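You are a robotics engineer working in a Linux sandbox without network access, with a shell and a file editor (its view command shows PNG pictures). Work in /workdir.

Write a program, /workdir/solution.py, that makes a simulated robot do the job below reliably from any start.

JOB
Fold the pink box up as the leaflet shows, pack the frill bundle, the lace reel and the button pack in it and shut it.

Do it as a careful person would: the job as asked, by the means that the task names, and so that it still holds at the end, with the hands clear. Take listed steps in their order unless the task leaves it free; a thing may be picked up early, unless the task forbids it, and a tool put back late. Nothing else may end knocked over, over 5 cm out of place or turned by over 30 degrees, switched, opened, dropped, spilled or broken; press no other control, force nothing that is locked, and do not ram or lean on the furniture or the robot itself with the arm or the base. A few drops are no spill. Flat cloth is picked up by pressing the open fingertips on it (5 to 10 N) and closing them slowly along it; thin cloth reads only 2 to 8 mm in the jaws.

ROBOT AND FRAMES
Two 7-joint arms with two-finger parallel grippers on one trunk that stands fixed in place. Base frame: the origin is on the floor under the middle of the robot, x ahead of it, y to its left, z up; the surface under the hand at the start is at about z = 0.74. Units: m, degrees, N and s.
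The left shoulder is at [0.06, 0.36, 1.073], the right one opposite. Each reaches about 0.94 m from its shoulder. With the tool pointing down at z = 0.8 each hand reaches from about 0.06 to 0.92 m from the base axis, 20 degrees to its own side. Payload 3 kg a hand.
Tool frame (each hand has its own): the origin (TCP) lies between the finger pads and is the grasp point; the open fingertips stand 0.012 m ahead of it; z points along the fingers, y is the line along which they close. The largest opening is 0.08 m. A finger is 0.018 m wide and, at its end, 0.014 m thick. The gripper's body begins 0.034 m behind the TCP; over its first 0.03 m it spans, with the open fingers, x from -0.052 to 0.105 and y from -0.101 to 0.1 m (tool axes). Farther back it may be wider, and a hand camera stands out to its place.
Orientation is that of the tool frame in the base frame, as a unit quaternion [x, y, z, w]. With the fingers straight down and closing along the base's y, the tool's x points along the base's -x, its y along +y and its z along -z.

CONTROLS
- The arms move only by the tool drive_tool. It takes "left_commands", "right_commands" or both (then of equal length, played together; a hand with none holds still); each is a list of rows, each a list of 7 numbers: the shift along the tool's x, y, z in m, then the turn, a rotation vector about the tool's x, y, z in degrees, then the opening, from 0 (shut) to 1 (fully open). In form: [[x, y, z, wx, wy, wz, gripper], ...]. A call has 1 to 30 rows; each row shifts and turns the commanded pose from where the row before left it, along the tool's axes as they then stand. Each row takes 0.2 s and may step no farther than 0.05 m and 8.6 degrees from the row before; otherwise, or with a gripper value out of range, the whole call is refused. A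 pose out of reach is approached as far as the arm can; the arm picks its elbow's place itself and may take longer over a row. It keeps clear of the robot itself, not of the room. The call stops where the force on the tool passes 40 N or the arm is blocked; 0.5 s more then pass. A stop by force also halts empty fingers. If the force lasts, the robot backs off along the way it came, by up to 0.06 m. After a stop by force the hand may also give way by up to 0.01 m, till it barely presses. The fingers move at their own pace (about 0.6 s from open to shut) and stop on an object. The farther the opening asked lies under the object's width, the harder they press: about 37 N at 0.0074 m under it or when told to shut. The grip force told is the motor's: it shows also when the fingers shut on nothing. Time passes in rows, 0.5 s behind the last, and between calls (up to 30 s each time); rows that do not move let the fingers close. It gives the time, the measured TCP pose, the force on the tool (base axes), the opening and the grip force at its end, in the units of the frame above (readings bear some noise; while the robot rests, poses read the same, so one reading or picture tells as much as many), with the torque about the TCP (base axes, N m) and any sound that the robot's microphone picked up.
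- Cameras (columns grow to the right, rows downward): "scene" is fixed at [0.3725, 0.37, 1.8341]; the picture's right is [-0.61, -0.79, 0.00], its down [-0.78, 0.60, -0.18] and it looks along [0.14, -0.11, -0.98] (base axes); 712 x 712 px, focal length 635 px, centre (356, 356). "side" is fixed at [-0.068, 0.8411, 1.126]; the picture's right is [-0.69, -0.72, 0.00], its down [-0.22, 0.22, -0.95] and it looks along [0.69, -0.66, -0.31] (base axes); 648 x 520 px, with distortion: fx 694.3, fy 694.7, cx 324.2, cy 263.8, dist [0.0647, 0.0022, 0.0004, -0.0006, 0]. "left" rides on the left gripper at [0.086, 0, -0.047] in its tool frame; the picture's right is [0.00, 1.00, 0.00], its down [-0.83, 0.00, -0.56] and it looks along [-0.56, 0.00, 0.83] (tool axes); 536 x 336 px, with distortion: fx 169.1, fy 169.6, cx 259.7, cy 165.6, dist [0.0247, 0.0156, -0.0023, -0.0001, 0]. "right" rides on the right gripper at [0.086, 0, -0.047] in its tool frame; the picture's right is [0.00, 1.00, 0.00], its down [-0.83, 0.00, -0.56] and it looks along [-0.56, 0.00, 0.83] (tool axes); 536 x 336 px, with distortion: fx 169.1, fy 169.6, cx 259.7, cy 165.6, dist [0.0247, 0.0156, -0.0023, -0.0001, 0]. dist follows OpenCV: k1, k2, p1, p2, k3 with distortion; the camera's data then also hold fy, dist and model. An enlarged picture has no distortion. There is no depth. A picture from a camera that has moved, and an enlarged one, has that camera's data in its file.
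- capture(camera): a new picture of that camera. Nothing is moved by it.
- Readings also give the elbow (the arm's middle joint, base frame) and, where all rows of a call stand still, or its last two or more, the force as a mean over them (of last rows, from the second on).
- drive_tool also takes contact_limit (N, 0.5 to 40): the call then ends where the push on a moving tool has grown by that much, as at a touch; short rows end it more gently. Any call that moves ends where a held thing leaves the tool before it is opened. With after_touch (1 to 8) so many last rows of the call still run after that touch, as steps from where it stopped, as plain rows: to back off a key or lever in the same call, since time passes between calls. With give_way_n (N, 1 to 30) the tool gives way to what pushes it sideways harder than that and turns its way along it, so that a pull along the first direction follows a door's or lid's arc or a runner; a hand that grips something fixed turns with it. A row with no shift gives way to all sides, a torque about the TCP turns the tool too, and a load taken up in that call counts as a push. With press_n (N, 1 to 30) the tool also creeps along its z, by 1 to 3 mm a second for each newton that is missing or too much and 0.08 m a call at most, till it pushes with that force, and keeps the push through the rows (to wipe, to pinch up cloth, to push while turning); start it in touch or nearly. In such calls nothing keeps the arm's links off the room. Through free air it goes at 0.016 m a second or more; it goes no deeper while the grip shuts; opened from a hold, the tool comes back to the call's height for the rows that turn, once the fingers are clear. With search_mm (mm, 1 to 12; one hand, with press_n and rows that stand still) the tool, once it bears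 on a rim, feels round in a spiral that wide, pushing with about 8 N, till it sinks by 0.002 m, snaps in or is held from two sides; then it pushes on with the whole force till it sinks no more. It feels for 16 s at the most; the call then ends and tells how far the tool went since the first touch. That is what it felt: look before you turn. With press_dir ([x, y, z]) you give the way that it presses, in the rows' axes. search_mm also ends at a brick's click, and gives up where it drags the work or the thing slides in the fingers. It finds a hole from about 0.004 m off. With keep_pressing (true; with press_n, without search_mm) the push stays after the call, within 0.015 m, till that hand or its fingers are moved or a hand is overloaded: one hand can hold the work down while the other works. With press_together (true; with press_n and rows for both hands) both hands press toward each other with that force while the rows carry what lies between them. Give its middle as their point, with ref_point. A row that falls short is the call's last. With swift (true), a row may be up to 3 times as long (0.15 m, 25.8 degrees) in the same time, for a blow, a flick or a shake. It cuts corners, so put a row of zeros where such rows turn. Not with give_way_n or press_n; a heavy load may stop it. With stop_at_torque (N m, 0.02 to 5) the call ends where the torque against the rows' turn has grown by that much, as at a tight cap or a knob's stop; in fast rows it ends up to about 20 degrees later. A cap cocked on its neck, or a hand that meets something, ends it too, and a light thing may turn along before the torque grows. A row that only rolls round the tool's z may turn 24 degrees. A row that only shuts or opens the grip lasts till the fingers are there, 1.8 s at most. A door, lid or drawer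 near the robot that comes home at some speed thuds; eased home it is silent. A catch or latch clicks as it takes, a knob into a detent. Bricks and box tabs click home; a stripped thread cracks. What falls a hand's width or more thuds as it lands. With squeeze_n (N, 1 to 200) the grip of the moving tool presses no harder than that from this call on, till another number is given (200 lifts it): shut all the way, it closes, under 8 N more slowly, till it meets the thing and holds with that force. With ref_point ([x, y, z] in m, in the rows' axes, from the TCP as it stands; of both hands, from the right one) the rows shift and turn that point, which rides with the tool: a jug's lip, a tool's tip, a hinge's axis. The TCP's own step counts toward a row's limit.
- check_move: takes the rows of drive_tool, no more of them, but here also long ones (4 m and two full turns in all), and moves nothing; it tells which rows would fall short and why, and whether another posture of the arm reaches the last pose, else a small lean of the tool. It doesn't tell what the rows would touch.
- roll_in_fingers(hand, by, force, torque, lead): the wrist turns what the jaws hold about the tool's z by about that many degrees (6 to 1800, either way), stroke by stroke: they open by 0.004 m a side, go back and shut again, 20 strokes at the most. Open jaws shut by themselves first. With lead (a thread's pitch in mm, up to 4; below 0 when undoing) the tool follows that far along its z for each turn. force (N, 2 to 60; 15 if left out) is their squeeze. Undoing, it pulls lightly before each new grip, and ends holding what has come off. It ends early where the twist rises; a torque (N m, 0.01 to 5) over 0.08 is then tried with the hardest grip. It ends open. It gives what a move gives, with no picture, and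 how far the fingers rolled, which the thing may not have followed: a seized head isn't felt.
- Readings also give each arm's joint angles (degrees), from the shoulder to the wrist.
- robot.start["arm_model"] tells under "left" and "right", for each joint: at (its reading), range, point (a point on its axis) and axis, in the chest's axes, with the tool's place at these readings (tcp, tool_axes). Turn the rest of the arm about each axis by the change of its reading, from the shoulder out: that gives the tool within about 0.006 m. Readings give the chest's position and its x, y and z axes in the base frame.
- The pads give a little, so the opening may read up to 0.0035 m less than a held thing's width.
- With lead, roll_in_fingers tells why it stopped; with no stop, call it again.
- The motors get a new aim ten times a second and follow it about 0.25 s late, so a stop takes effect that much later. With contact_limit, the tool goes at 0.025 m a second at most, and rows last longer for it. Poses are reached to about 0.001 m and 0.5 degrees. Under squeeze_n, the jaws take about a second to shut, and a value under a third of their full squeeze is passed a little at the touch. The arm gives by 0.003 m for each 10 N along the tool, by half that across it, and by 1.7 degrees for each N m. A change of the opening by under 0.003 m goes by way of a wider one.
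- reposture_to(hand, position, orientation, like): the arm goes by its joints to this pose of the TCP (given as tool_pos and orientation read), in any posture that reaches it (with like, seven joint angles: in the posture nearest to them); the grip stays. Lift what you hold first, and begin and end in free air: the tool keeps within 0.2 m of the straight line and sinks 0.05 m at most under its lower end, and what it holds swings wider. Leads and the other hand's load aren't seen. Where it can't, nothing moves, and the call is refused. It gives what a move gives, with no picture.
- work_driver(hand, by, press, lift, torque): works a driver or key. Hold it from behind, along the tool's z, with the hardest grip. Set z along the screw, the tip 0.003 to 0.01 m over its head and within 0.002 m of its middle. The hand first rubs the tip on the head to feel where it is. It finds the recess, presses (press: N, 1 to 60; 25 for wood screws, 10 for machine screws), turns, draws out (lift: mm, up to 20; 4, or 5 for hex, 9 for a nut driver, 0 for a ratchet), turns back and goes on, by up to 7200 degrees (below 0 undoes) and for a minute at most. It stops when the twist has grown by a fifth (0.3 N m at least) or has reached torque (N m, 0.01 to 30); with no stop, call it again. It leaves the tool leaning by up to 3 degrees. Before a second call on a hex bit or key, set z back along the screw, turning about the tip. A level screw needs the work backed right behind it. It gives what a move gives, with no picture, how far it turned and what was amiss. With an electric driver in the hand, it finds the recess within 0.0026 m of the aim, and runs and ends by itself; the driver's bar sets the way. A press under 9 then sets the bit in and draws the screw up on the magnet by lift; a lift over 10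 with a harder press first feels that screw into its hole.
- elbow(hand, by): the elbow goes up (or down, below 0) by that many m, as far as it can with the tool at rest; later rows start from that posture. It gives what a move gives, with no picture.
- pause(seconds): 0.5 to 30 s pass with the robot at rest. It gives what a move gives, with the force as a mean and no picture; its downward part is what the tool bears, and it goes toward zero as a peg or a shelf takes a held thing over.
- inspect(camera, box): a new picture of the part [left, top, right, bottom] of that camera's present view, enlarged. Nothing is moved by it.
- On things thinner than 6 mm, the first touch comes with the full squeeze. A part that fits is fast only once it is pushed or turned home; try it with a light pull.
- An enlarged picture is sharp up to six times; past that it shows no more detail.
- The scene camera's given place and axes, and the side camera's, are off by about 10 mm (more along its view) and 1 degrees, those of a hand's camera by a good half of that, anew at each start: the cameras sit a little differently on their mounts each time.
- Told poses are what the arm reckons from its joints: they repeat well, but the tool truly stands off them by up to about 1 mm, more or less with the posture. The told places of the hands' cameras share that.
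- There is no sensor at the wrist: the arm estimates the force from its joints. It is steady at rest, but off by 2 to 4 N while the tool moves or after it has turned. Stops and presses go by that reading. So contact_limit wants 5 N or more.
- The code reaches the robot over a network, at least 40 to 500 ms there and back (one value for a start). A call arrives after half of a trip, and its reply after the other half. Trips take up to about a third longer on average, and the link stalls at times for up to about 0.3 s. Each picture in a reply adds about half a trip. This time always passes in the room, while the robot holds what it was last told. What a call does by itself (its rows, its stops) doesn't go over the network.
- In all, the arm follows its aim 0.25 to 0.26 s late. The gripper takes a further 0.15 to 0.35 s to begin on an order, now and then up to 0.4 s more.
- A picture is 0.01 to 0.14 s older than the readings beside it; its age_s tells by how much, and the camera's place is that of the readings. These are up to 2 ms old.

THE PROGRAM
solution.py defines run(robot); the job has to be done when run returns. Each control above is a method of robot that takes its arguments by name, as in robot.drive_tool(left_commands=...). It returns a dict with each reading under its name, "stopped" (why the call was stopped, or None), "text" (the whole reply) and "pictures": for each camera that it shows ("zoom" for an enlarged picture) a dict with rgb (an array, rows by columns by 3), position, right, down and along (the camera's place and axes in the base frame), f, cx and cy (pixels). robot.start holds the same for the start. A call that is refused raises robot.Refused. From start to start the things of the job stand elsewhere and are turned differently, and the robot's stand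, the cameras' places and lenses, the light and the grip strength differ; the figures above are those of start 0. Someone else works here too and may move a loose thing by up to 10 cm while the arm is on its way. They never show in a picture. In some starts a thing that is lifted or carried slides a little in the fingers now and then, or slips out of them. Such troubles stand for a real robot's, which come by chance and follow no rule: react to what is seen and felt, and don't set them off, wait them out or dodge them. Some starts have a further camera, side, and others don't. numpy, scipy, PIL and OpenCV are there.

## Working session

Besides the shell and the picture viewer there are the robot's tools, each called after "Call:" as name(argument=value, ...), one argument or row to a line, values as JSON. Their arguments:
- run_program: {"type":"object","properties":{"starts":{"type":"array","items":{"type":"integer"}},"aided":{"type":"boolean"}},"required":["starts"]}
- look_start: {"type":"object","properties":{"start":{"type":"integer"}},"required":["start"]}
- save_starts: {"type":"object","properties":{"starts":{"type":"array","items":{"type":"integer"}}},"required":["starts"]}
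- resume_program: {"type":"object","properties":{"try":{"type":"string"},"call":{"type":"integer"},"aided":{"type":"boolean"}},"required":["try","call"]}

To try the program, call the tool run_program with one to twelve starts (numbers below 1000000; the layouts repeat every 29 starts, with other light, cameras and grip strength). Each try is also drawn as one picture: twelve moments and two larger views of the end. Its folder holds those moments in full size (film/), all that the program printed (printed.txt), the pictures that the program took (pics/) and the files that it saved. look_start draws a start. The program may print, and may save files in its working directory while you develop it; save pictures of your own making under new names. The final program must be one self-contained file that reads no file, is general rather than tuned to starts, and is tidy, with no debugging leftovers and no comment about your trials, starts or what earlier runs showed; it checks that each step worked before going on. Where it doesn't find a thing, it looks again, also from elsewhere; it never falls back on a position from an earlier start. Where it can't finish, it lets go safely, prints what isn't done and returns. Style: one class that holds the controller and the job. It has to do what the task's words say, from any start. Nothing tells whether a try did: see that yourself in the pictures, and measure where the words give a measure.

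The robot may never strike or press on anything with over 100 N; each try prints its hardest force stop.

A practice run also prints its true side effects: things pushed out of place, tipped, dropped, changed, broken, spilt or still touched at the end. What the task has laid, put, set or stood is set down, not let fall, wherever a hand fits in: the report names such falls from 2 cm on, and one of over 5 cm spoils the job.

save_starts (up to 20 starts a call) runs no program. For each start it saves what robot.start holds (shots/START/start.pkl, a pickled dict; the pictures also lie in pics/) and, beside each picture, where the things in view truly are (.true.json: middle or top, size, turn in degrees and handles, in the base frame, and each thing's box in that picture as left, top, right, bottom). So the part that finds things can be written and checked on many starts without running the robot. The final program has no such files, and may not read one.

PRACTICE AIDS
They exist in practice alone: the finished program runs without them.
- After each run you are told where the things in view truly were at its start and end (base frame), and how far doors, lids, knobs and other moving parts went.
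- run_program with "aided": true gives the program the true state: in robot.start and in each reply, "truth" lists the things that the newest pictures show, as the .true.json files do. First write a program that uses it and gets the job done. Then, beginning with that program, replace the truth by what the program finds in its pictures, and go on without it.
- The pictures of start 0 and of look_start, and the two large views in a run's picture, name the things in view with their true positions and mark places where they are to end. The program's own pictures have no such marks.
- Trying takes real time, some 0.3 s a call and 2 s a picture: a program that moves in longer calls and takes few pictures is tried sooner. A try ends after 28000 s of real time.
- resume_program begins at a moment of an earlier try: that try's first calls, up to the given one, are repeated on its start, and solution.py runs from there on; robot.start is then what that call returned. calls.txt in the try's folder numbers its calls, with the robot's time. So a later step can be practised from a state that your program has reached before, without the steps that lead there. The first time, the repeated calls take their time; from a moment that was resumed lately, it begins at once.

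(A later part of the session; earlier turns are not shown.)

```bash
cd /workdir/f; ls -la; cat a_head.py a2_model.py b_motion.py
```

```text
total 204
drwxr-xr-x 2 agent agent  4096 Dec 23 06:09 .
drwxr-xr-x 9 agent agent  4096 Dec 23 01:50 ..
-rw-r--r-- 1 agent agent  3359 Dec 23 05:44 a2_model.py
-rw-r--r-- 1 agent agent  2001 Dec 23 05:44 a_head.py
-rw-r--r-- 1 agent agent  1502 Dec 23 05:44 air.py
-rw-r--r-- 1 agent agent   527 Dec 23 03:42 ang.py
-rw-r--r-- 1 agent agent  9624 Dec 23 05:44 b_motion.py
-rw-r--r-- 1 agent agent 16228 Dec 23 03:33 c_vision.py
-rw-r--r-- 1 agent agent  6086 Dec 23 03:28 d_survey.py
-rw-r--r-- 1 agent agent   537 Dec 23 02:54 data.py
-rw-r--r-- 1 agent agent  6696 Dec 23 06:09 dev.py
-rw-r--r-- 1 agent agent  2730 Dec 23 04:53 dry.py
-rw-r--r-- 1 agent agent  5522 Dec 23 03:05 e_items.py
-rw-r--r-- 1 agent agent   239 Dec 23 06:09 ed.py
-rw-r--r-- 1 agent agent 10521 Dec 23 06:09 f_fold.py
-rw-r--r-- 1 agent agent  1813 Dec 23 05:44 g_lid.py
-rw-r--r-- 1 agent agent   944 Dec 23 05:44 g_z.py
-rw-r--r-- 1 agent agent   100 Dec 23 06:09 m1.py
-rw-r--r-- 1 agent agent  1956 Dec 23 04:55 m2.py
-rwxr-xr-x 1 agent agent   768 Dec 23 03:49 mk.sh
-rw-r--r-- 1 agent agent   900 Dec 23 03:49 names.py
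-rw-r--r-- 1 agent agent  1744 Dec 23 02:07 off.py
-rw-r--r-- 1 agent agent 10079 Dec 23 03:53 old_fold.txt
-rw-r--r-- 1 agent agent 10610 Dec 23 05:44 old_fold2.txt
-rw-r--r-- 1 agent agent  1204 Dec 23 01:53 p1.py
-rw-r--r-- 1 agent agent   913 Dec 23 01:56 t1.py
-rw-r--r-- 1 agent agent  1348 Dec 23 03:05 t10.py
-rw-r--r-- 1 agent agent   494 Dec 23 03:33 t11.py
-rw-r--r-- 1 agent agent   962 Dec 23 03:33 t12.py
-rw-r--r-- 1 agent agent  1471 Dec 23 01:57 t2.py
-rw-r--r-- 1 agent agent  1947 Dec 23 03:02 t3.py
-rw-r--r-- 1 agent agent  1539 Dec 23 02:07 t4.py
-rw-r--r-- 1 agent agent   875 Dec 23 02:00 t5.py
-rw-r--r-- 1 agent agent  1020 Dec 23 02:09 t6.py
-rw-r--r-- 1 agent agent   803 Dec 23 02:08 t7.py
-rw-r--r-- 1 agent agent  1019 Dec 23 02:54 t8.py
-rw-r--r-- 1 agent agent   755 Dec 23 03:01 t9.py
"""Folds the pink mailer box, packs frill bundle, lace reel and button pack in it and shuts it.

Lengths are in mm and angles in degrees. Poses of the fingertips are given in the box frame: its
origin lies on the table under the middle of the box's base, X points toward the robot, Y toward
the lid and Z up. The arm at the front wall's end is FRONT, the one at the lid's end is LID.
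"""
import re

import cv2
import numpy as np
from scipy import ndimage
from scipy.spatial.transform import Rotation

EX, EY, EZ = np.eye(3)
TABLE = 740.0
ARMS = FRONT, LID = -1, 1
SIDES = FAR, NEAR = -1, 1
HANDS = ('left', 'right')
TIP = 12.0
FINGER = 14.0
HALF_PAD = 9.0
HALF_CARD = 1.33


def sin(angle):
    return np.sin(np.radians(angle))


def cos(angle):
    return np.cos(np.radians(angle))


def vec(*values):
    return np.array(values, float)


def turn(rotation_vector):
    return Rotation.from_rotvec(rotation_vector, degrees=True).as_matrix()


def turn_between(first, second):
    return Rotation.from_matrix(first.T @ second).as_rotvec(degrees=True)


def wrap(angle, period=360.0):
    return (angle + period / 2) % period - period / 2


def tool_pose(tip, along, camera, gap=None):
    """TCP, tool axes and opening for fingertips at tip that point along, the hand camera on the given side."""
    z = along / np.linalg.norm(along)
    x = camera - z * (camera @ z)
    x = x / np.linalg.norm(x)
    return tip - TIP * z, np.column_stack([x, np.cross(z, x), z]), gap


def heading(angle):
    return vec(cos(angle), sin(angle))


def underside(angle):
    """The outer normal of a panel that has been raised by angle, as (out, up)."""
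    return vec(sin(angle), -cos(angle))


def leading_corner(angle, lean, length, lap):
    """Where, as (out, up) from the crease, the corner of a leaning finger is that pushes a panel from outside."""
    edge = length * heading(angle) + HALF_CARD * underside(angle)
    return edge - lap * (vec(sin(lean), cos(lean)) if angle + lean < 90 else heading(angle))


def on_lid(back, lid, along, out=0):
    """Y and Z of the place along the lid from its crease and out from its middle plane, at these creases' angles."""
    return vec(81.5, HALF_CARD) + 53.2 * heading(back) + along * heading(back + lid) + out * underside(back + lid)


def mirrored(half):
    return half + [(-x, y) for x, y in reversed(half)]


def oblong(length, width):
    return mirrored([(length / 2, -width / 2), (length / 2, width / 2)])


def blank_panels():
    """Each panel of the flat blank: its parent, a point on its crease, the way out from there, its outline."""
    panels = {
        'base': (None, (0, 0), (0, 0), mirrored([(101.5, -81.5), (101.5, 81.5)])),
        'front wall': ('base', (0, -81.5), (0, -1), mirrored([(103, -134.5), (103, -81.5)])),
        'wall top': ('front wall', (0, -134.5), (0, -1), mirrored([(99, -141.3), (99, -134.5)])),
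        'inner wall': ('wall top', (0, -141.3), (0, -1), mirrored(
            [(38, -194), (39, -197), (72.5, -197), (73.5, -194), (95.7, -194), (99, -141.3)])),
        'back wall': ('base', (0, 81.5), (0, 1), mirrored([(101.2, 81.5), (101.2, 134.7)])),
        'lid': ('back wall', (0, 134.7), (0, 1), mirrored([(98, 134.7), (98, 287.7)])),
        'flap': ('lid', (0, 287.7), (0, 1), mirrored([(92.6, 287.7), (80.6, 332)])),
    }
    wing = [(97.2, 141), (106.7, 142.7), (113.7, 147.5), (125, 158.7), (133.7, 172.5), (142.5, 189.7), (142.5, 262.5), (97.2, 281)]
    wall = [(101.5, -79.6), (154.7, -79.6), (154.7, 77), (101.5, 77)]
    ear = [(105, 78.3), (105, 138.5), (142.9, 138.5), (152.9, 118.5), (152.9, 78.3)]
    for side in (FAR, NEAR):
        panels['side', side] = 'base', (side * 101.5, 0), (side, 0), vec(*wall) * (side, 1)
        panels['wing', side] = 'lid', (side * 97.2, 0), (side, 0), vec(*wing) * (side, 1)
        for end in (FRONT, LID):
            panels['ear', side, end] = ('side', side), (0, end * 78.3), (0, end), vec(*ear) * (side, end) - (0, 1.3)
    return panels


def spaced(outline, spacing):
    """Points along a closed outline, its corners among them."""
    corners = vec(*outline)
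    return np.vstack([np.linspace(start, end, int(np.linalg.norm(end - start) / spacing) + 1, endpoint=False)
                      for start, end in zip(corners, np.roll(corners, -1, axis=0))])


PANELS = blank_panels()
PANEL_RIMS = [spaced(panel[3], 6) for panel in PANELS.values()]
CREASES = list(PANELS)[1:]
CREASE_AXES = np.cross([(*PANELS[name][2], 0) for name in CREASES], EZ)
MOUNT_SPREAD = vec(6, 6, 6, 0.6, 0.6, 0.6)
FLAT_SPREAD = vec(30, 30, 10, *[0.01] * len(CREASES))
PAIRS = {'side': (101.5, 53.0, 0), 'wing': (97.2, 45.3, 224)}
BOX = 'pink box'
ITEM_HEIGHT = 20.0
ITEMS = {'frill bundle': (100, 52), 'lace reel': (52, 52), 'button pack': (80, 40)}
RING = [(26 * cos(angle), 26 * sin(angle)) for angle in range(0, 360, 15)]
ITEM_RIMS = {
    'frill bundle': {10: oblong(84, 52), 20: oblong(76, 44)},
    'lace reel': {0: RING, 20: RING},
    'button pack': {0: oblong(80, 40), 20: oblong(80, 40)},
}
GRASP_HEIGHT = 9.0
SHOULDER = (60, 360)
BLANK_AREA = mirrored([(125, -235), (170, -150), (170, 150), (155, 290), (110, 370)])
WORK_AREA = mirrored([(150, -300), (210, -230), (250, -40), (250, 200), (190, 315)])
CELL = 5
MAP = np.stack(np.meshgrid(np.arange(200, 900, CELL), np.arange(-750, 750, CELL), [TABLE], indexing='ij'), axis=-1)[:, :, 0]

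class BoxPacker:
    def __init__(self, robot):
        self.robot = robot
        self.reading = robot.start
        self.hand = {FRONT: 'left', LID: 'right'}
        self.aim = {hand: self.measured(hand) for hand in HANDS}
        self.opening = {hand: self.reading[hand + '_finger_gap'] * 1000 for hand in HANDS}
        self.clicks = 0
        self.white = {}
        self.box = np.zeros(3 + len(CREASES))
        self.items = {}
        self.mounts = {camera: np.zeros(6) for camera in ('scene', *HANDS)}
        self.set_frame((470, 0, 180))

    # ---------------------------------------------------------------- frames and poses

    def set_frame(self, place):
        """Puts the box frame at (x, y, yaw); it is mirrored if the lid lies to the robot's left."""
        self.place = vec(*place)
        self.origin = vec(place[0], place[1], TABLE)
        self.axes = turn(EZ * place[2]) @ self.handedness()

    def handedness(self):
        return np.diag([1 if self.hand[LID] == 'right' else -1, 1, 1])

    def pose(self, tip, along=-EZ, camera=EX, gap=None):
        return tool_pose(self.origin + self.axes @ vec(*tip), self.axes @ along, self.axes @ camera, gap)

    def shifted(self, arm, by=(0, 0, 0), gap=None):
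        position, axes = self.aim[self.hand[arm]]
        return position + self.axes @ vec(*by), axes, gap

    def lifted(self, arm, height):
        """The path straight up to a height, empty if the fingertips are higher already."""
        rise = height - self.tip(arm)[2]
        return [self.shifted(arm, (0, 0, rise))] if rise > 5 else []

    def pitched(self, pose, angle, pivot):
        """A pose turned about the line along X through pivot."""
        spin = self.axes @ turn(EX * angle) @ self.axes.T
        centre = self.origin + self.axes @ vec(*pivot)
        return centre + spin @ (pose[0] - centre), spin @ pose[1], pose[2]

    def measured(self, hand):
        return (vec(*self.reading[hand + '_tool_pos']) * 1000,
                Rotation.from_quat(self.reading[hand + '_orientation']).as_matrix())

    def tip(self, arm):
        position, axes = self.measured(self.hand[arm])
        return self.axes.T @ (position + TIP * axes[:, 2] - self.origin)

    def gap(self, arm):
        return self.reading[self.hand[arm] + '_finger_gap'] * 1000

    def force(self, arm):
        return self.axes.T @ vec(*self.reading[self.hand[arm] + '_contact_force'])

    # ---------------------------------------------------------------- motion

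    def interpolate(self, hand, path, step, swing):
        (position, axes), gap, poses = self.aim[hand], self.opening[hand], []
        for target, target_axes, new_gap in path:
            gap = gap if new_gap is None else new_gap
            spin = turn_between(axes, target_axes)
            count = int(np.ceil(max(np.linalg.norm(target - position) / step, np.linalg.norm(spin) / swing, 0.5) - 1e-6))
            poses += [(position + (target - position) * part, axes @ turn(spin * part), gap)
                      for part in np.arange(1, count + 1) / count]
            position, axes = target, target_axes
        return poses

    def row_to(self, hand, target, target_axes, gap):
        """The next row toward a pose. Rows are rounded as the robot rounds them, so that no error adds up."""
        position, axes = self.aim[hand]
        shift, spin = np.round(axes.T @ (target - position), 1), np.round(turn_between(axes, target_axes), 1)
        self.aim[hand], self.opening[hand] = (position + axes @ shift, axes @ turn(spin)), gap
        return [*map(float, shift / 1000), *map(float, spin), float(np.clip(gap / 80, 0, 1))]

    def move_both(self, front, lid, step=45, swing=8, still=0, **options):
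        """Plays the two arms' paths together; raises RuntimeError if they are not gone to their ends.

        Card that slides out from between open fingers is no reason to stop.
        """
        paths = {self.hand[arm]: self.interpolate(self.hand[arm], path, step, swing)
                 for arm, path in ((FRONT, front), (LID, lid)) if path}
        length = max(map(len, paths.values())) + still
        for first in range(0, length, 30):
            commands = {hand + '_commands': [self.row_to(hand, *poses[min(index, len(poses) - 1)])
                                             for index in range(first, min(first + 30, length))]
                        for hand, poses in paths.items()}
            self.reading = self.robot.drive_tool(**commands, **options)
            self.clicks += self.reading['text'].count('click')
            stopped, short = self.reading['stopped'], 'short' in self.reading['text']
            for hand in HANDS:
                if stopped or hand in paths and (short or self.strayed(hand)):
                    self.aim[hand] = self.measured(hand)
            if stopped and 'left the tool' in stopped and self.opening[re.search(r'(\w+) hand', stopped)[1]] > 0:
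                row = first + int(re.search(r'row (\d+)', stopped)[1])
                rest = [paths.get(self.hand[arm], []) for arm in ARMS]
                return self.move_both(*(poses[min(row, len(poses) - 1):] for poses in rest),
                                      step=step, swing=swing, still=still, **options)
            if stopped and 'contact_limit' in options:
                return
            if stopped or short:
                raise RuntimeError(stopped or 'a pose is out of reach')

    def move(self, arm, *path, **options):
        self.move_both(*((path, ()) if arm == FRONT else ((), path)), **options)

    def strayed(self, hand):
        """True if a hand that nothing pushes is not where it was sent."""
        (position, axes), (target, target_axes) = self.measured(hand), self.aim[hand]
        free = np.linalg.norm(self.reading[hand + '_contact_force']) < 5
        return free and (np.linalg.norm(position - target) > 4 or np.linalg.norm(turn_between(axes, target_axes)) > 2)

    def raise_elbows(self):
        """Brings back up an elbow that has swung to the side."""
        for hand, side in zip(HANDS, (1, -1)):
            tool, elbow = (vec(*self.reading[hand + part][:2]) * 1000 - vec(*SHOULDER) * (1, side)
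                           for part in ('_tool_pos', '_elbow'))
            if abs(tool[0] * elbow[1] - tool[1] * elbow[0]) > 45 * np.linalg.norm(tool):
                self.reading = self.robot.elbow(hand=hand, by=0.15)

    def wait(self, seconds):
        self.reading = self.robot.pause(seconds=seconds)
        self.clicks += self.reading['text'].count('click')

    def move_pair(self, path, **options):
        """Moves both arms; path(arm) gives the poses of each."""
        self.move_both(path(FRONT), path(LID), **options)

    def carry(self, arms, goal, lift=0):
        """Takes the box, held by the given arms, and its frame to the goal (x, y, yaw)."""
        start, origin, axes = self.place, self.origin, self.axes
        paths = {arm: [] for arm in ARMS}
        for part, height in [(part, lift) for part in np.linspace(0, 1, 9)] + [(1, 0)]:
            self.set_frame(start + part * (goal - start))
            spin = self.axes @ axes.T
            for arm in arms:
                position, tool = self.aim[self.hand[arm]]
                paths[arm].append((self.origin + spin @ (position - origin) + height * EZ, spin @ tool, None))
        self.box[:3] = goal
        self.move_pair(paths.get, step=14, swing=2)

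    def grip(self, arm, thinnest, thickest, **options):
        self.move(arm, self.shifted(arm, gap=0), **options)
        if not thinnest <= self.gap(arm) <= thickest:
            raise RuntimeError(f'the fingers shut at {self.gap(arm):.0f} mm')

    def let_go(self, arm):
        self.move(arm, self.shifted(arm, gap=30))
        self.move(arm, self.shifted(arm, (0, 0, 75)))

    def reach_edges(self, arms, pose_at):
        """Sets these arms' fingertips beside edges of the flat card and returns their heights, just clear of the table.

        pose_at(arm, height, clear) is the pose that far outside the edge. The table's height is felt on the card.
        """
        def follow(stops, step):
            self.move_pair(lambda arm: [pose_at(arm, *stop) for stop in stops(arm) if arm in arms], step=step)

        follow(lambda arm: [(90, -10), (30, -10)], 45)
        follow(lambda arm: [(6, -10)], 8)
        follow(lambda arm: [(0.8, -10)], 1)
        felt = {arm: self.measured(self.hand[arm])[0][2] - pose_at(arm, 0, 0)[0][2] for arm in ARMS}
        if max(felt[arm] for arm in arms) > 6:
            raise RuntimeError('something lies on the card or under it')
        heights = {arm: min(felt[arm] - 2.2, 1.8) for arm in ARMS}
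        follow(lambda arm: [(30, -10), (30, 8), (6, 8)], 15)
        follow(lambda arm: [(heights[arm], 8)], 1)
        self.note('felt', [(round(felt[a], 1), round(self.measured(self.hand[a])[0][2] - pose_at(a, 0, 0)[0][2], 1)) for a in arms])
        return heights

    def withdraw(self):
        """Frees both hands from whatever they touch and lifts them."""
        for arm in ARMS:
            hand = self.hand[arm]
            self.aim[hand] = position, axes = self.measured(hand)
            if self.tip(arm)[2] < 140:
                back = position - 25 * axes[:, 2]
                for pose in ((position, axes, min(80, self.gap(arm) + 16)), (back, axes, None),
                             (vec(*back[:2], TABLE + 170), axes, None)):
                    try:
                        self.move(arm, pose, step=15, squeeze_n=200)
                    except RuntimeError as trouble:
                        print(f'While drawing the {hand} hand back: {trouble}')
```

```bash
cd /workdir/f; cat f_fold.py g_lid.py g_z.py dev.py m1.py mk.sh
```

```text
    # ---------------------------------------------------------------- bringing the blank within reach

    def plan_places(self):
        """Where the box is to lie for each part of the work: clear of the table's edge and of what stands behind."""
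        behind = ~self.bare & self.table & (np.abs(MAP[..., 1]) < 280) & (MAP[..., 0] > self.edge + 250)
        limit = MAP[behind.sum(axis=1) * CELL > 80, 0, 0].min(initial=900)
        bench = max(min(480, limit - 180), self.edge + 120, 420)
        side, yaw = self.side_of(FRONT), self.place[2] - wrap(self.place[2], 180)
        self.places = {'walls': vec(bench, 30 * side, yaw), 'lid': vec(bench, max(200, bench - 295) * side, yaw)}

    def clear_way(self):
        """Sets aside the items that lie where the blank will be slid or folded."""
        goal = self.places['walls']
        zone = self.footprint(vec(*WORK_AREA) * (1, self.side_of(FRONT)), (goal[0], 0, 0))
        for part in np.linspace(0, 1, 9):
            zone |= self.footprint(BLANK_AREA, self.place + part * (goal - self.place))
        for _ in range(8):
            in_the_way = [name for name in ITEMS if (self.item_cells(name) & zone).any()]
            if not in_the_way:
                return
            self.set_aside(in_the_way[0], zone)
            self.seek_items(self.overview())
        raise RuntimeError('the items are still in the way')

    def slide_blank(self):
        """Clamps the flat blank between the hands and slides it square in front of the robot."""
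        self.look()
        goal, ends = self.places['walls'], {FRONT: 196.7, LID: 331.9}

        def at(arm, height, clear):
            out, up = vec(ends[arm] + clear, height) + HALF_PAD * heading(12)
            return self.pose((0, arm * out, up), vec(0, arm * sin(12), -cos(12)), arm * EY, 80)

        heights = self.reach_edges(ARMS, at)
        self.move_pair(lambda arm: [at(arm, heights[arm], -2)], step=1.2, still=1)
        self.show('clamp')
        self.move_pair(lambda arm: [self.shifted(arm, EZ)])
        self.carry(ARMS, goal)
        self.show('carried')
        self.move_pair(lambda arm: [at(arm, heights[arm] + 1, 8)], step=4)
        self.look()
        if np.linalg.norm(self.place[:2] - goal[:2]) > 25 or abs(wrap(self.place[2] - goal[2])) > 6:
            raise RuntimeError('the blank did not follow the hands')

    # ---------------------------------------------------------------- side walls and their ears

    def outside(self, kind, arm, corner, lean=0):
        """FRONT at the far or LID at the near one of a pair of panels, the fingers' leading corner (out, up) from its crease."""
        crease, _, y = PAIRS[kind]
        out, up = corner + HALF_PAD * heading(-lean)
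        return self.pose((arm * (crease + out), y, up), vec(-arm * sin(lean), 0, -cos(lean)), gap=44)

    def stand_by(self, kind):
        """Takes the hands past each other, on their way to or from a pair of panels."""
        y = PAIRS[kind][2]
        self.move_both([self.pose((-170, y - 90, 170))], [self.pose((180, y + 110, 195))])

    def press(self, kind, arm, out):
        """Presses the card flat on the table, that far out from the crease of this arm's panel."""
        for height, step in ((100, 45), (45, 45), (7, 10), (-4, 1.5)):
            self.move(arm, self.outside(kind, arm, vec(out, height)), step=step)

    def lift_panel(self, kind, arm):
        """Lifts a flat side wall or wing by its edge, while the other hand holds down what it hangs on."""
        def at(angle, radius, rise=0):
            return self.outside(kind, arm, radius * heading(angle) + (0, rise))

        width = PAIRS[kind][1]
        self.press(kind, -arm, -64)
        height = self.reach_edges([arm], lambda _, height, clear: at(0, width + clear, height))[arm]
        self.move(arm, at(0, width - 6, height), step=1.5)
        self.show('squeeze')
        self.move(arm, *(at(angle, width - 6, height) for angle in range(8, 65, 8)))
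        self.show('64')
        self.wait(3)
        self.move(arm, at(52, width - 2), at(40, width + 4), at(28, width + 12), at(28, width + 12, 60), step=15)
        self.move(-arm, self.shifted(-arm, (0, 0, 40)), step=10)
        self.move(-arm, self.shifted(-arm, (0, 0, 60)))

    def fold_up(self, kind, arm):
        """Bends a side wall or wing so far that it springs back upright; the other hand keeps the box from sliding."""
        panel, width = (kind, arm), PAIRS[kind][1]

        def at(angle, clear=0, rise=0):
            lean = np.interp(angle, (60, 135), (0, 25))
            return self.outside(kind, arm, leading_corner(angle, lean, width, 14) + (clear, HALF_CARD + rise), lean)

        self.stand_by(kind)
        if self.angle(panel) < 22:
            self.lift_panel(kind, arm)
        if self.angle((kind, -arm)) < 40:
            self.press(kind, -arm, 15)
        else:
            self.move(-arm, *(self.outside(kind, -arm, corner, 20) for corner in ((28, 100), (28, 25))))
            self.move(-arm, *(self.outside(kind, -arm, corner, 20) for corner in ((12, 9), (2, 9))), step=5)
        self.move(arm, at(25, 12, 80), at(25, 12, 25))
        self.show('25')
        self.move(arm, at(25, 12), *map(at, np.linspace(28, 154, 22)), step=8)
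        self.show('154')
        self.wait(6)
        self.move(arm, *map(at, np.linspace(144, 64, 9)), step=12)
        self.move_pair(lambda each: [self.shifted(each, (each * 6, 0, 12)), self.shifted(each, (each * 15, 0, 100))], step=20)
        self.stand_by(kind)
        self.expect({panel: 88})
        self.look(*((kind, side) for side in SIDES))
        self.show('end')
        if self.angle(panel) < 76:
            raise RuntimeError(f'a {kind} did not stay up')

    def on_side(self, arm, side, angle, radius, y=0, lean=0, gap=None):
        """The jaws astride a side wall that stands at angle, their tips radius from its crease."""
        up = vec(side * cos(angle), 0, sin(angle))
        return self.pose(vec(side * 101.5, y, HALF_CARD) + radius * up, -up * cos(lean) - arm * EY * sin(lean), arm * EY, gap)

    def grip_side(self, arm, side, y, lean):
        angle = min(90, self.angle(('side', side)))
        self.move(arm, self.on_side(arm, side, 90, 110, y, lean, 44), self.on_side(arm, side, angle, 70, y, lean))
        self.move(arm, self.on_side(arm, side, angle, 36, y, lean), self.on_side(arm, side, 90, 36, y, lean), step=15)
        self.grip(arm, 1, 6)

    def fold_ear(self, side, arm):
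        """One hand holds the side wall while the other sweeps the ear at its own end inward."""
        ear = 'ear', side, arm

        def at(angle, rise=0):
            along, behind = vec(-side * sin(angle), arm * cos(angle)), vec(side * cos(angle), arm * sin(angle))
            finger = HALF_CARD + FINGER * abs(behind[0]) + HALF_PAD * abs(behind[1])
            place = vec(side * 101.5, arm * 78.3) + 40 * along + finger * behind
            return self.pose((*place, 35 + rise), -EZ - arm * EY * sin(10), arm * EY, 0)

        self.move(arm, self.pose((side * 100, arm * 160, 130), camera=arm * EY, gap=0))
        self.grip_side(-arm, side, -arm * 55, 22)
        self.move(arm, at(-18, 70), at(-18), step=30)
        self.move(arm, *map(at, np.linspace(0, 145, 11)), step=12)
        self.wait(4)
        self.move(arm, *map(at, np.linspace(130, 65, 5)), at(65, 70), step=20)
        self.let_go(-arm)
        self.expect({ear: 83})
        self.look(ear)
        if self.angle(ear) < 55:
            raise RuntimeError('an ear did not stay folded')

    # ---------------------------------------------------------------- the front wall

    def on_front(self, gap, height, lean=0, opening=None):
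        """The jaws astride the front wall, the outer finger against it."""
        y, z = vec(-83, height) + gap / 2 * heading(lean)
        return self.pose((-20, y, z), vec(0, sin(lean), -cos(lean)), gap=gap if opening is None else opening)

    def roll_front(self):
        """Raises the front wall and rolls the inner wall over the ears till its tabs click into the base."""
        def pushing(corner, lean):
            y, z = corner - (FINGER + 18) * heading(lean)
            return self.pose((-20, y, z), vec(0, sin(lean), -cos(lean)), gap=36)

        def raising(angle, clear=0, rise=0):
            lean = np.interp(angle, (0, 60, 100), (30, 25, 15))
            out, up = leading_corner(angle, lean, 109.7, 15)
            return pushing(vec(-81.5 - out - clear, HALF_CARD + up + rise), lean)

        def rolling(angle, radius):
            out, up = 6.8 * heading(45 + angle / 2) + radius * heading(angle) + HALF_CARD * underside(angle)
            return pushing(vec(-81.5 - out, 53 + HALF_CARD + up), np.interp(angle, (100, 170), (15, 0)))

        def tilted(pose, part=1):
            return self.pitched(pose, -14 * part, (0, 81.5, 0))

        self.grip_side(LID, NEAR, 45, 12)
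        hold, parts = self.on_side(LID, NEAR, 90, 36, 45, 12), np.linspace(0, 1, 9)[1:]
        self.move(LID, tilted(hold), swing=3)
        self.move(FRONT, tilted(raising(0, 20, 80)), tilted(raising(0, 20)), step=30)
        self.move(FRONT, tilted(raising(0)), step=8)
        self.move_both([tilted(raising(42 * part), 1 - part) for part in parts], [tilted(hold, 1 - part) for part in parts])
        self.move(FRONT, *map(raising, np.linspace(42, 96, 10)))
        self.move(FRONT, *map(rolling, np.linspace(105, 175, 8), np.linspace(35, 27, 8)), step=8)
        self.move(FRONT, self.pose((-20, -72, 57)), self.pose((-20, -72, 46)),
                  self.pose((-20, -66, 40)), self.pose((-20, -66, 25)), step=4)
        self.clicks = 0
        self.move(FRONT, self.on_front(32, 22), self.on_front(28, 18), self.on_front(24, 14), still=3)
        self.move(FRONT, self.on_front(14, 14, opening=0), still=4)
        for _ in range(3):
            if self.clicks < 2:
                self.move(FRONT, self.on_front(12, 14, 10, 0), swing=4)
                self.move(FRONT, self.on_front(10, 14, -8, 0), self.on_front(10, 14, 0, 0), swing=4)
        self.move(FRONT, self.on_front(10, 14, 0, 0))
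        self.expect({'front wall': 90, 'wall top': 90, 'inner wall': 90, ('side', FAR): 89, ('side', NEAR): 89})
        if self.clicks < 2 or not 7 < self.gap(FRONT) < 11:
            raise RuntimeError("the inner wall's tabs did not click home")
        self.let_go(LID)
        self.move(LID, self.shifted(LID, (0, 100, 30)), self.pose((0, 260, 200), camera=EY))
        self.carry([FRONT], self.places['lid'], 2)
        self.let_go(FRONT)
        self.look()

    # ---------------------------------------------------------------- back wall, flap and wings

    def fold_back_and_flap(self):
        """Tips the box to pinch the lid's flap, raises the back wall by it, and then bends the flap over."""
        def at(back, lid, angle, gap=None, away=14):
            y, z = on_lid(back, lid, 153) + away * heading(angle)
            return self.pose((30, y, z), -vec(0, *heading(angle)), gap=gap)

        def tipped(pose, part=1):
            return self.pitched(pose, 10 * part, (0, -83, 0))

        self.grip_side(FRONT, FAR, -45, 25)
        hold, parts = self.on_side(FRONT, FAR, 90, 36, -45, 25), np.linspace(0, 1, 6)[1:]
        self.move(FRONT, tipped(hold), swing=3)
        self.move(LID, tipped(at(18, 0, 45, 72, 90)), tipped(at(-4.5, 0, 35, 72, 60)))
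        self.move(LID, tipped(at(-4.5, 0, 35)), step=15)
        self.grip(LID, 1, 6)
        self.move_both([tipped(hold, 1 - part) for part in parts],
                       [tipped(at(25 * part - 4.5, 5 * part, 35 + 20 * part), 1 - part) for part in parts])
        self.move(LID, *(at(back, min(back / 4, 10), 42 + 0.7 * back) for back in np.linspace(25, 88, 14)))
        self.wait(3)
        self.move(LID, *(at(back, back / 10, 100) for back in np.linspace(80, 0, 13)))
        self.move(LID, at(0, 0, 104), at(0, 0, 108))
        self.wait(6)
        self.move(LID, *(at(back, 0, angle) for back, angle in zip(np.linspace(0, 12, 6), np.linspace(100, 76, 6))))
        self.move(LID, self.shifted(LID, gap=30), still=3)
        self.move(LID, at(12, 0, 76, away=110))
        self.let_go(FRONT)
        self.expect({'back wall': 11, 'lid': 3, 'flap': 60})
        self.look('back wall', 'lid', 'flap')
        if self.angle('flap') < 35:
            raise RuntimeError('the flap did not stay folded')

    # ---------------------------------------------------------------- the job

    def attempt(self, step, *arguments):
        """Runs a step, and again from a fresh look if it fails."""
        for tries_left in (3, 2, 1, 0):
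            try:
                return step(*arguments)
            except RuntimeError as trouble:
                if not tries_left:
                    raise
                print(f'{trouble}; trying again.')
                self.withdraw()
                self.look(*CREASES)

    def prepare(self):
        self.map_table(self.survey())
        self.plan_places()

    def steps(self):
        return [(self.prepare,), (self.clear_way,), (self.slide_blank,), *((self.fold_up, 'side', arm) for arm in ARMS),
                *((self.fold_ear, side, arm) for side in SIDES for arm in (LID, FRONT)),
                (self.roll_front,), (self.fold_back_and_flap,), *((self.fold_up, 'wing', arm) for arm in ARMS)]

import pickle, base64, traceback
import sys
np.set_printoptions(precision=1, suppress=True, linewidth=200)
SHORT={'front wall':'fw','wall top':'wt','inner wall':'iw','back wall':'bw','lid':'lid','flap':'fl'}
def short(n): return SHORT.get(n) or n[0][0]+'FN'[n[1]>0]+('fb'[n[2]>0] if len(n)>2 else '')
class Proxy:
    def __init__(s,r): s.r=r; s.start=r.start; s.n=0; s.T={}; s.fresh=set(); s.Refused=r.Refused; s.upd(r.start)
    def upd(s,o):
        t=o.get('truth'); s.fresh=set()
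        for x in (t['things'] if isinstance(t,dict) else t or []): s.T[x['name']]=x; s.fresh.add(x['name'])
    def __getattr__(s,k):
        f=getattr(s.r,k)
        def g(**kw):
            s.n+=1; o=f(**kw); s.upd(o); s.last=o; return o
        return g
class Dev(BoxPacker):
    once=(); verbose=False; guided=False; tag=''
    def __init__(s,robot,state=None):
        p=Proxy(robot)
        if 'left_tool_pos' not in p.start: p.start=p.pause(seconds=0.5)
        super().__init__(p); s.log=[]; s.snaps={}; s.notes=[]
        if state: s.__dict__.update(pickle.loads(base64.b64decode(state)))
    def snap(s,k):
        s.snaps[k]=(s.robot.n,pickle.dumps({a:v for a,v in s.__dict__.items() if a not in('robot','reading','log','snaps','notes','verbose','guided','tag','shown','cams')}))
    def take(s,camera):
        v=super().take(camera); p=dict(s.robot.last['pictures'][camera]); p.pop('rgb')
        s.log.append(dict(tag=s.tag,cam=camera,pic=p,truth=s.robot.last.get('truth'),box=s.box.copy(),items=dict(s.items),hand=dict(s.hand),white=dict(s.white),mounts={k:m.copy() for k,m in s.mounts.items()},
            reading={k:x for k,x in s.reading.items() if k not in('pictures','truth','arm_model')}))
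        return v
    def tname(s,n):
        if isinstance(n,str): return 'pink box '+{'flap':'lid flap'}.get(n,n)
        lr='right' if n[1]*s.side_of(FRONT)>0 else 'left'
        return 'pink box '+lr+{'side':' side','wing':' lid wing'}.get(n[0],' '+('back' if n[-1]>0 else 'front')+' ear')
    def true(s):
        T=s.robot.T
        if 'pink box' not in T: return None
        b=T['pink box']; a=b['yaw']
        for m,n in (('pink box back wall','pink box front wall'),('pink box right side','pink box left side')):
            if m in s.robot.fresh and n in s.robot.fresh:
                v=np.array(T[m]['pivot'])-T[n]['pivot']; a=np.degrees(np.arctan2(v[1],v[0]))-(0 if 'side' in m else 90); break
        return vec(b['centre'][0]*1000,b['centre'][1]*1000,s.box[2]+wrap(a-s.box[2]),*[T.get(s.tname(n),{}).get('now',np.nan) for n in CREASES])
    def angles(s):
        t=s.true()
        if t is None: return ''
        d=s.axes.T@(vec(*t[:2],TABLE)-s.origin)
        old=getattr(s,'shown',np.zeros(len(CREASES))); new=np.where(np.abs(t[3:]-old)>2,t[3:],old); s.shown=new
        return ' '.join(f'{short(n)}={a:.0f}' for n,a,b in zip(CREASES,new,old) if a!=b)+f" |{d[0]:.0f},{d[1]:.0f} y{wrap(t[2]-s.place[2]):.0f} t{s.robot.T['pink box']['tilt']:.0f}"
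    def find_box(s,views,loose):
        s.log[-1]['loose']=list(loose); ok=super().find_box(views,loose); t=s.true()
        if t is None: print(f'  look {s.share:.2f}',s.box[:3],' '.join(f'{short(n)}={s.angle(n):.0f}' for n in loose)); return ok
        e=s.box-t; bad=np.abs(e[:2]).max()>3 or abs(e[2])>1.2 or not ok
        off=' '.join(f'{short(n)}={a:.0f}/{b:.0f}' for n,a,b in zip(CREASES,s.box[3:],t[3:]) if n in loose and len(loose)<5 or abs(a-b)>(20 if n[0]=='ear' else 8))
        if s.verbose or bad or s.share<0.9 or any(abs(x)>8 for n,x in zip(CREASES,e[3:]) if n in loose): print(f"  look {s.share:.2f} e{e[:3]} {off}",'BAD'*int(bad))
        if s.guided and (bad or np.nanmax(np.abs(e[3:]))>10): s.box=np.where(np.isnan(t),s.box,t); s.set_frame(t[:3]); return True
        return ok
    def find_item(s,name,views,spots):
        f=super().find_item(name,views,spots); T=s.robot.T.get(name); s.log[-1].setdefault('sought',[]).append(name)
        if f is None: print(f'  {name[:5]} none {s.score:.2f}')
        elif T:
            e=np.r_[f[:2]-np.multiply(T['centre'][:2],1000),wrap(f[2]-T['yaw'],180)*(name!='lace reel')]
            if s.verbose or np.abs(e[:2]).max()>4 or abs(e[2])>7: print(f"  {name[:5]} z{views[0]['position'][2]-TABLE:.0f} {s.score:.2f} e{e}")
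        return f
    def raise_elbows(s):
        n=s.robot.n; e=[s.reading[h+'_elbow'] for h in HANDS]; super().raise_elbows()
        if s.robot.n>n and s.verbose: print('  elbow',np.multiply(e,1000).ravel(),np.multiply([s.reading[h+'_elbow'] for h in HANDS],1000).ravel(),s.strayed('left'),s.strayed('right'))
    def strayed(s,h):
        r=super().strayed(h)
        if r: print('  strayed',s.robot.n,h,s.measured(h)[0]-s.aim[h][0],turn_between(s.measured(h)[1],s.aim[h][1]))
        return r
    def note(s,*a): print(' ',*[str(x).replace('np.float64','') for x in a])
    def show(s,tag):
        f=lambda v:','.join('%.0f'%x for x in v).replace('-0,','0,')
        print(f'  {tag}:',*[f"{'FL'[a>0]}({f(s.tip(a))}) F({f(s.force(a))}) g{s.gap(a):.1f}" for a in ARMS],s.angles())
    def move_both(s,front,lid,**kw):
        try: super().move_both(front,lid,**kw)
        except RuntimeError: s.show(f'STOP {s.robot.n}'); print('   ',[l[:150] for l in s.reading['text'].split('\n') if 'short' in l][:1]); raise
        ex=[l[:90] for l in s.reading['text'].split('\n') if 'heard' in l and 'click' not in l]
        if ex: print('  ',s.robot.n,ex)
        if s.verbose: s.show(s.robot.n)
    def zoom(s,cam='side',p=(0,0,40),half=200):
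        s.cams=getattr(s,'cams',{})
        if cam not in s.cams:
            c=dict(s.robot.capture(camera=cam)['pictures'][cam]); c['size']=c.pop('rgb').shape[:2]; s.cams[cam]=c; s.log.append(None)
        c=s.cams[cam]; q=(s.origin+s.axes@vec(*p))/1000-c['position']; z=q@c['along']
        u=q@c['right']/z*c['f']+c['cx']; v=q@c['down']/z*c['f']+c['cy']; d=half/1000/z*c['f']; H,W=c['size']; e=d*H/W
        s.robot.inspect(camera=cam,box=[int(max(0,u-d)),int(max(0,v-e)),int(min(W,u+d)),int(min(H,v+e))]); s.log.append(None)
    def play(s,first=0,last=99,tries=True):
        try:
            for k,(f,*a) in list(enumerate(s.steps()))[first:last]:
                s.snap(k); s.tag=f.__name__; print(k,f.__name__[:6],end='; ')
                s.attempt(f,*a) if tries and k>0 and k not in s.once else f(*a)
            s.snap(k+1)
        except RuntimeError as e: print('FAILED',e)
        except Exception: traceback.print_exc()
        s.done()
    def done(s):
        s.snaps['end']=s.robot.n
        print('t',s.reading['t'],'calls',s.robot.n,'bench',[p[0] for p in getattr(s,'places',{}).values()],s.angles()); pickle.dump(s.log,open('log.pkl','wb')); pickle.dump(s.snaps,open('snaps.pkl','wb'))
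def run(robot):
    d=Dev(robot,STATE); d.guided=True; d.once=range(3,30); d.play(FIRST,tries=True)
#!/bin/sh
# usage: f/mk.sh main.py [run_prefix step]
cd /workdir; cat f/a_head.py f/a2_model.py f/b_motion.py f/c_vision.py f/d_survey.py f/e_items.py f/f_fold.py $(ls f/g_*.py 2>/dev/null) f/dev.py > solution.py
if [ -n "$2" ]; then python3 - "$2" "$3" >> solution.py <<'P'
import sys,glob,pickle,base64
r=glob.glob('/workdir/runs/%s*'%sys.argv[1])[0]; k=sys.argv[2]; k=int(k) if k.isdigit() else k
S=pickle.load(open(r+'/snaps.pkl','rb')); n,s=S[k]; n+=len(open(r+'/calls.txt').read().strip().split('\n'))-S['end'] if 'end' in S else 0
print('STATE=%r'%base64.b64encode(s)); print(r,'call',n,file=sys.stderr)
P
else echo "STATE=None" >> solution.py; fi
echo "FIRST=${3:-0}" >> solution.py; cat $1 >> solution.py; python3 -m py_compile solution.py
python3 f/names.py
```

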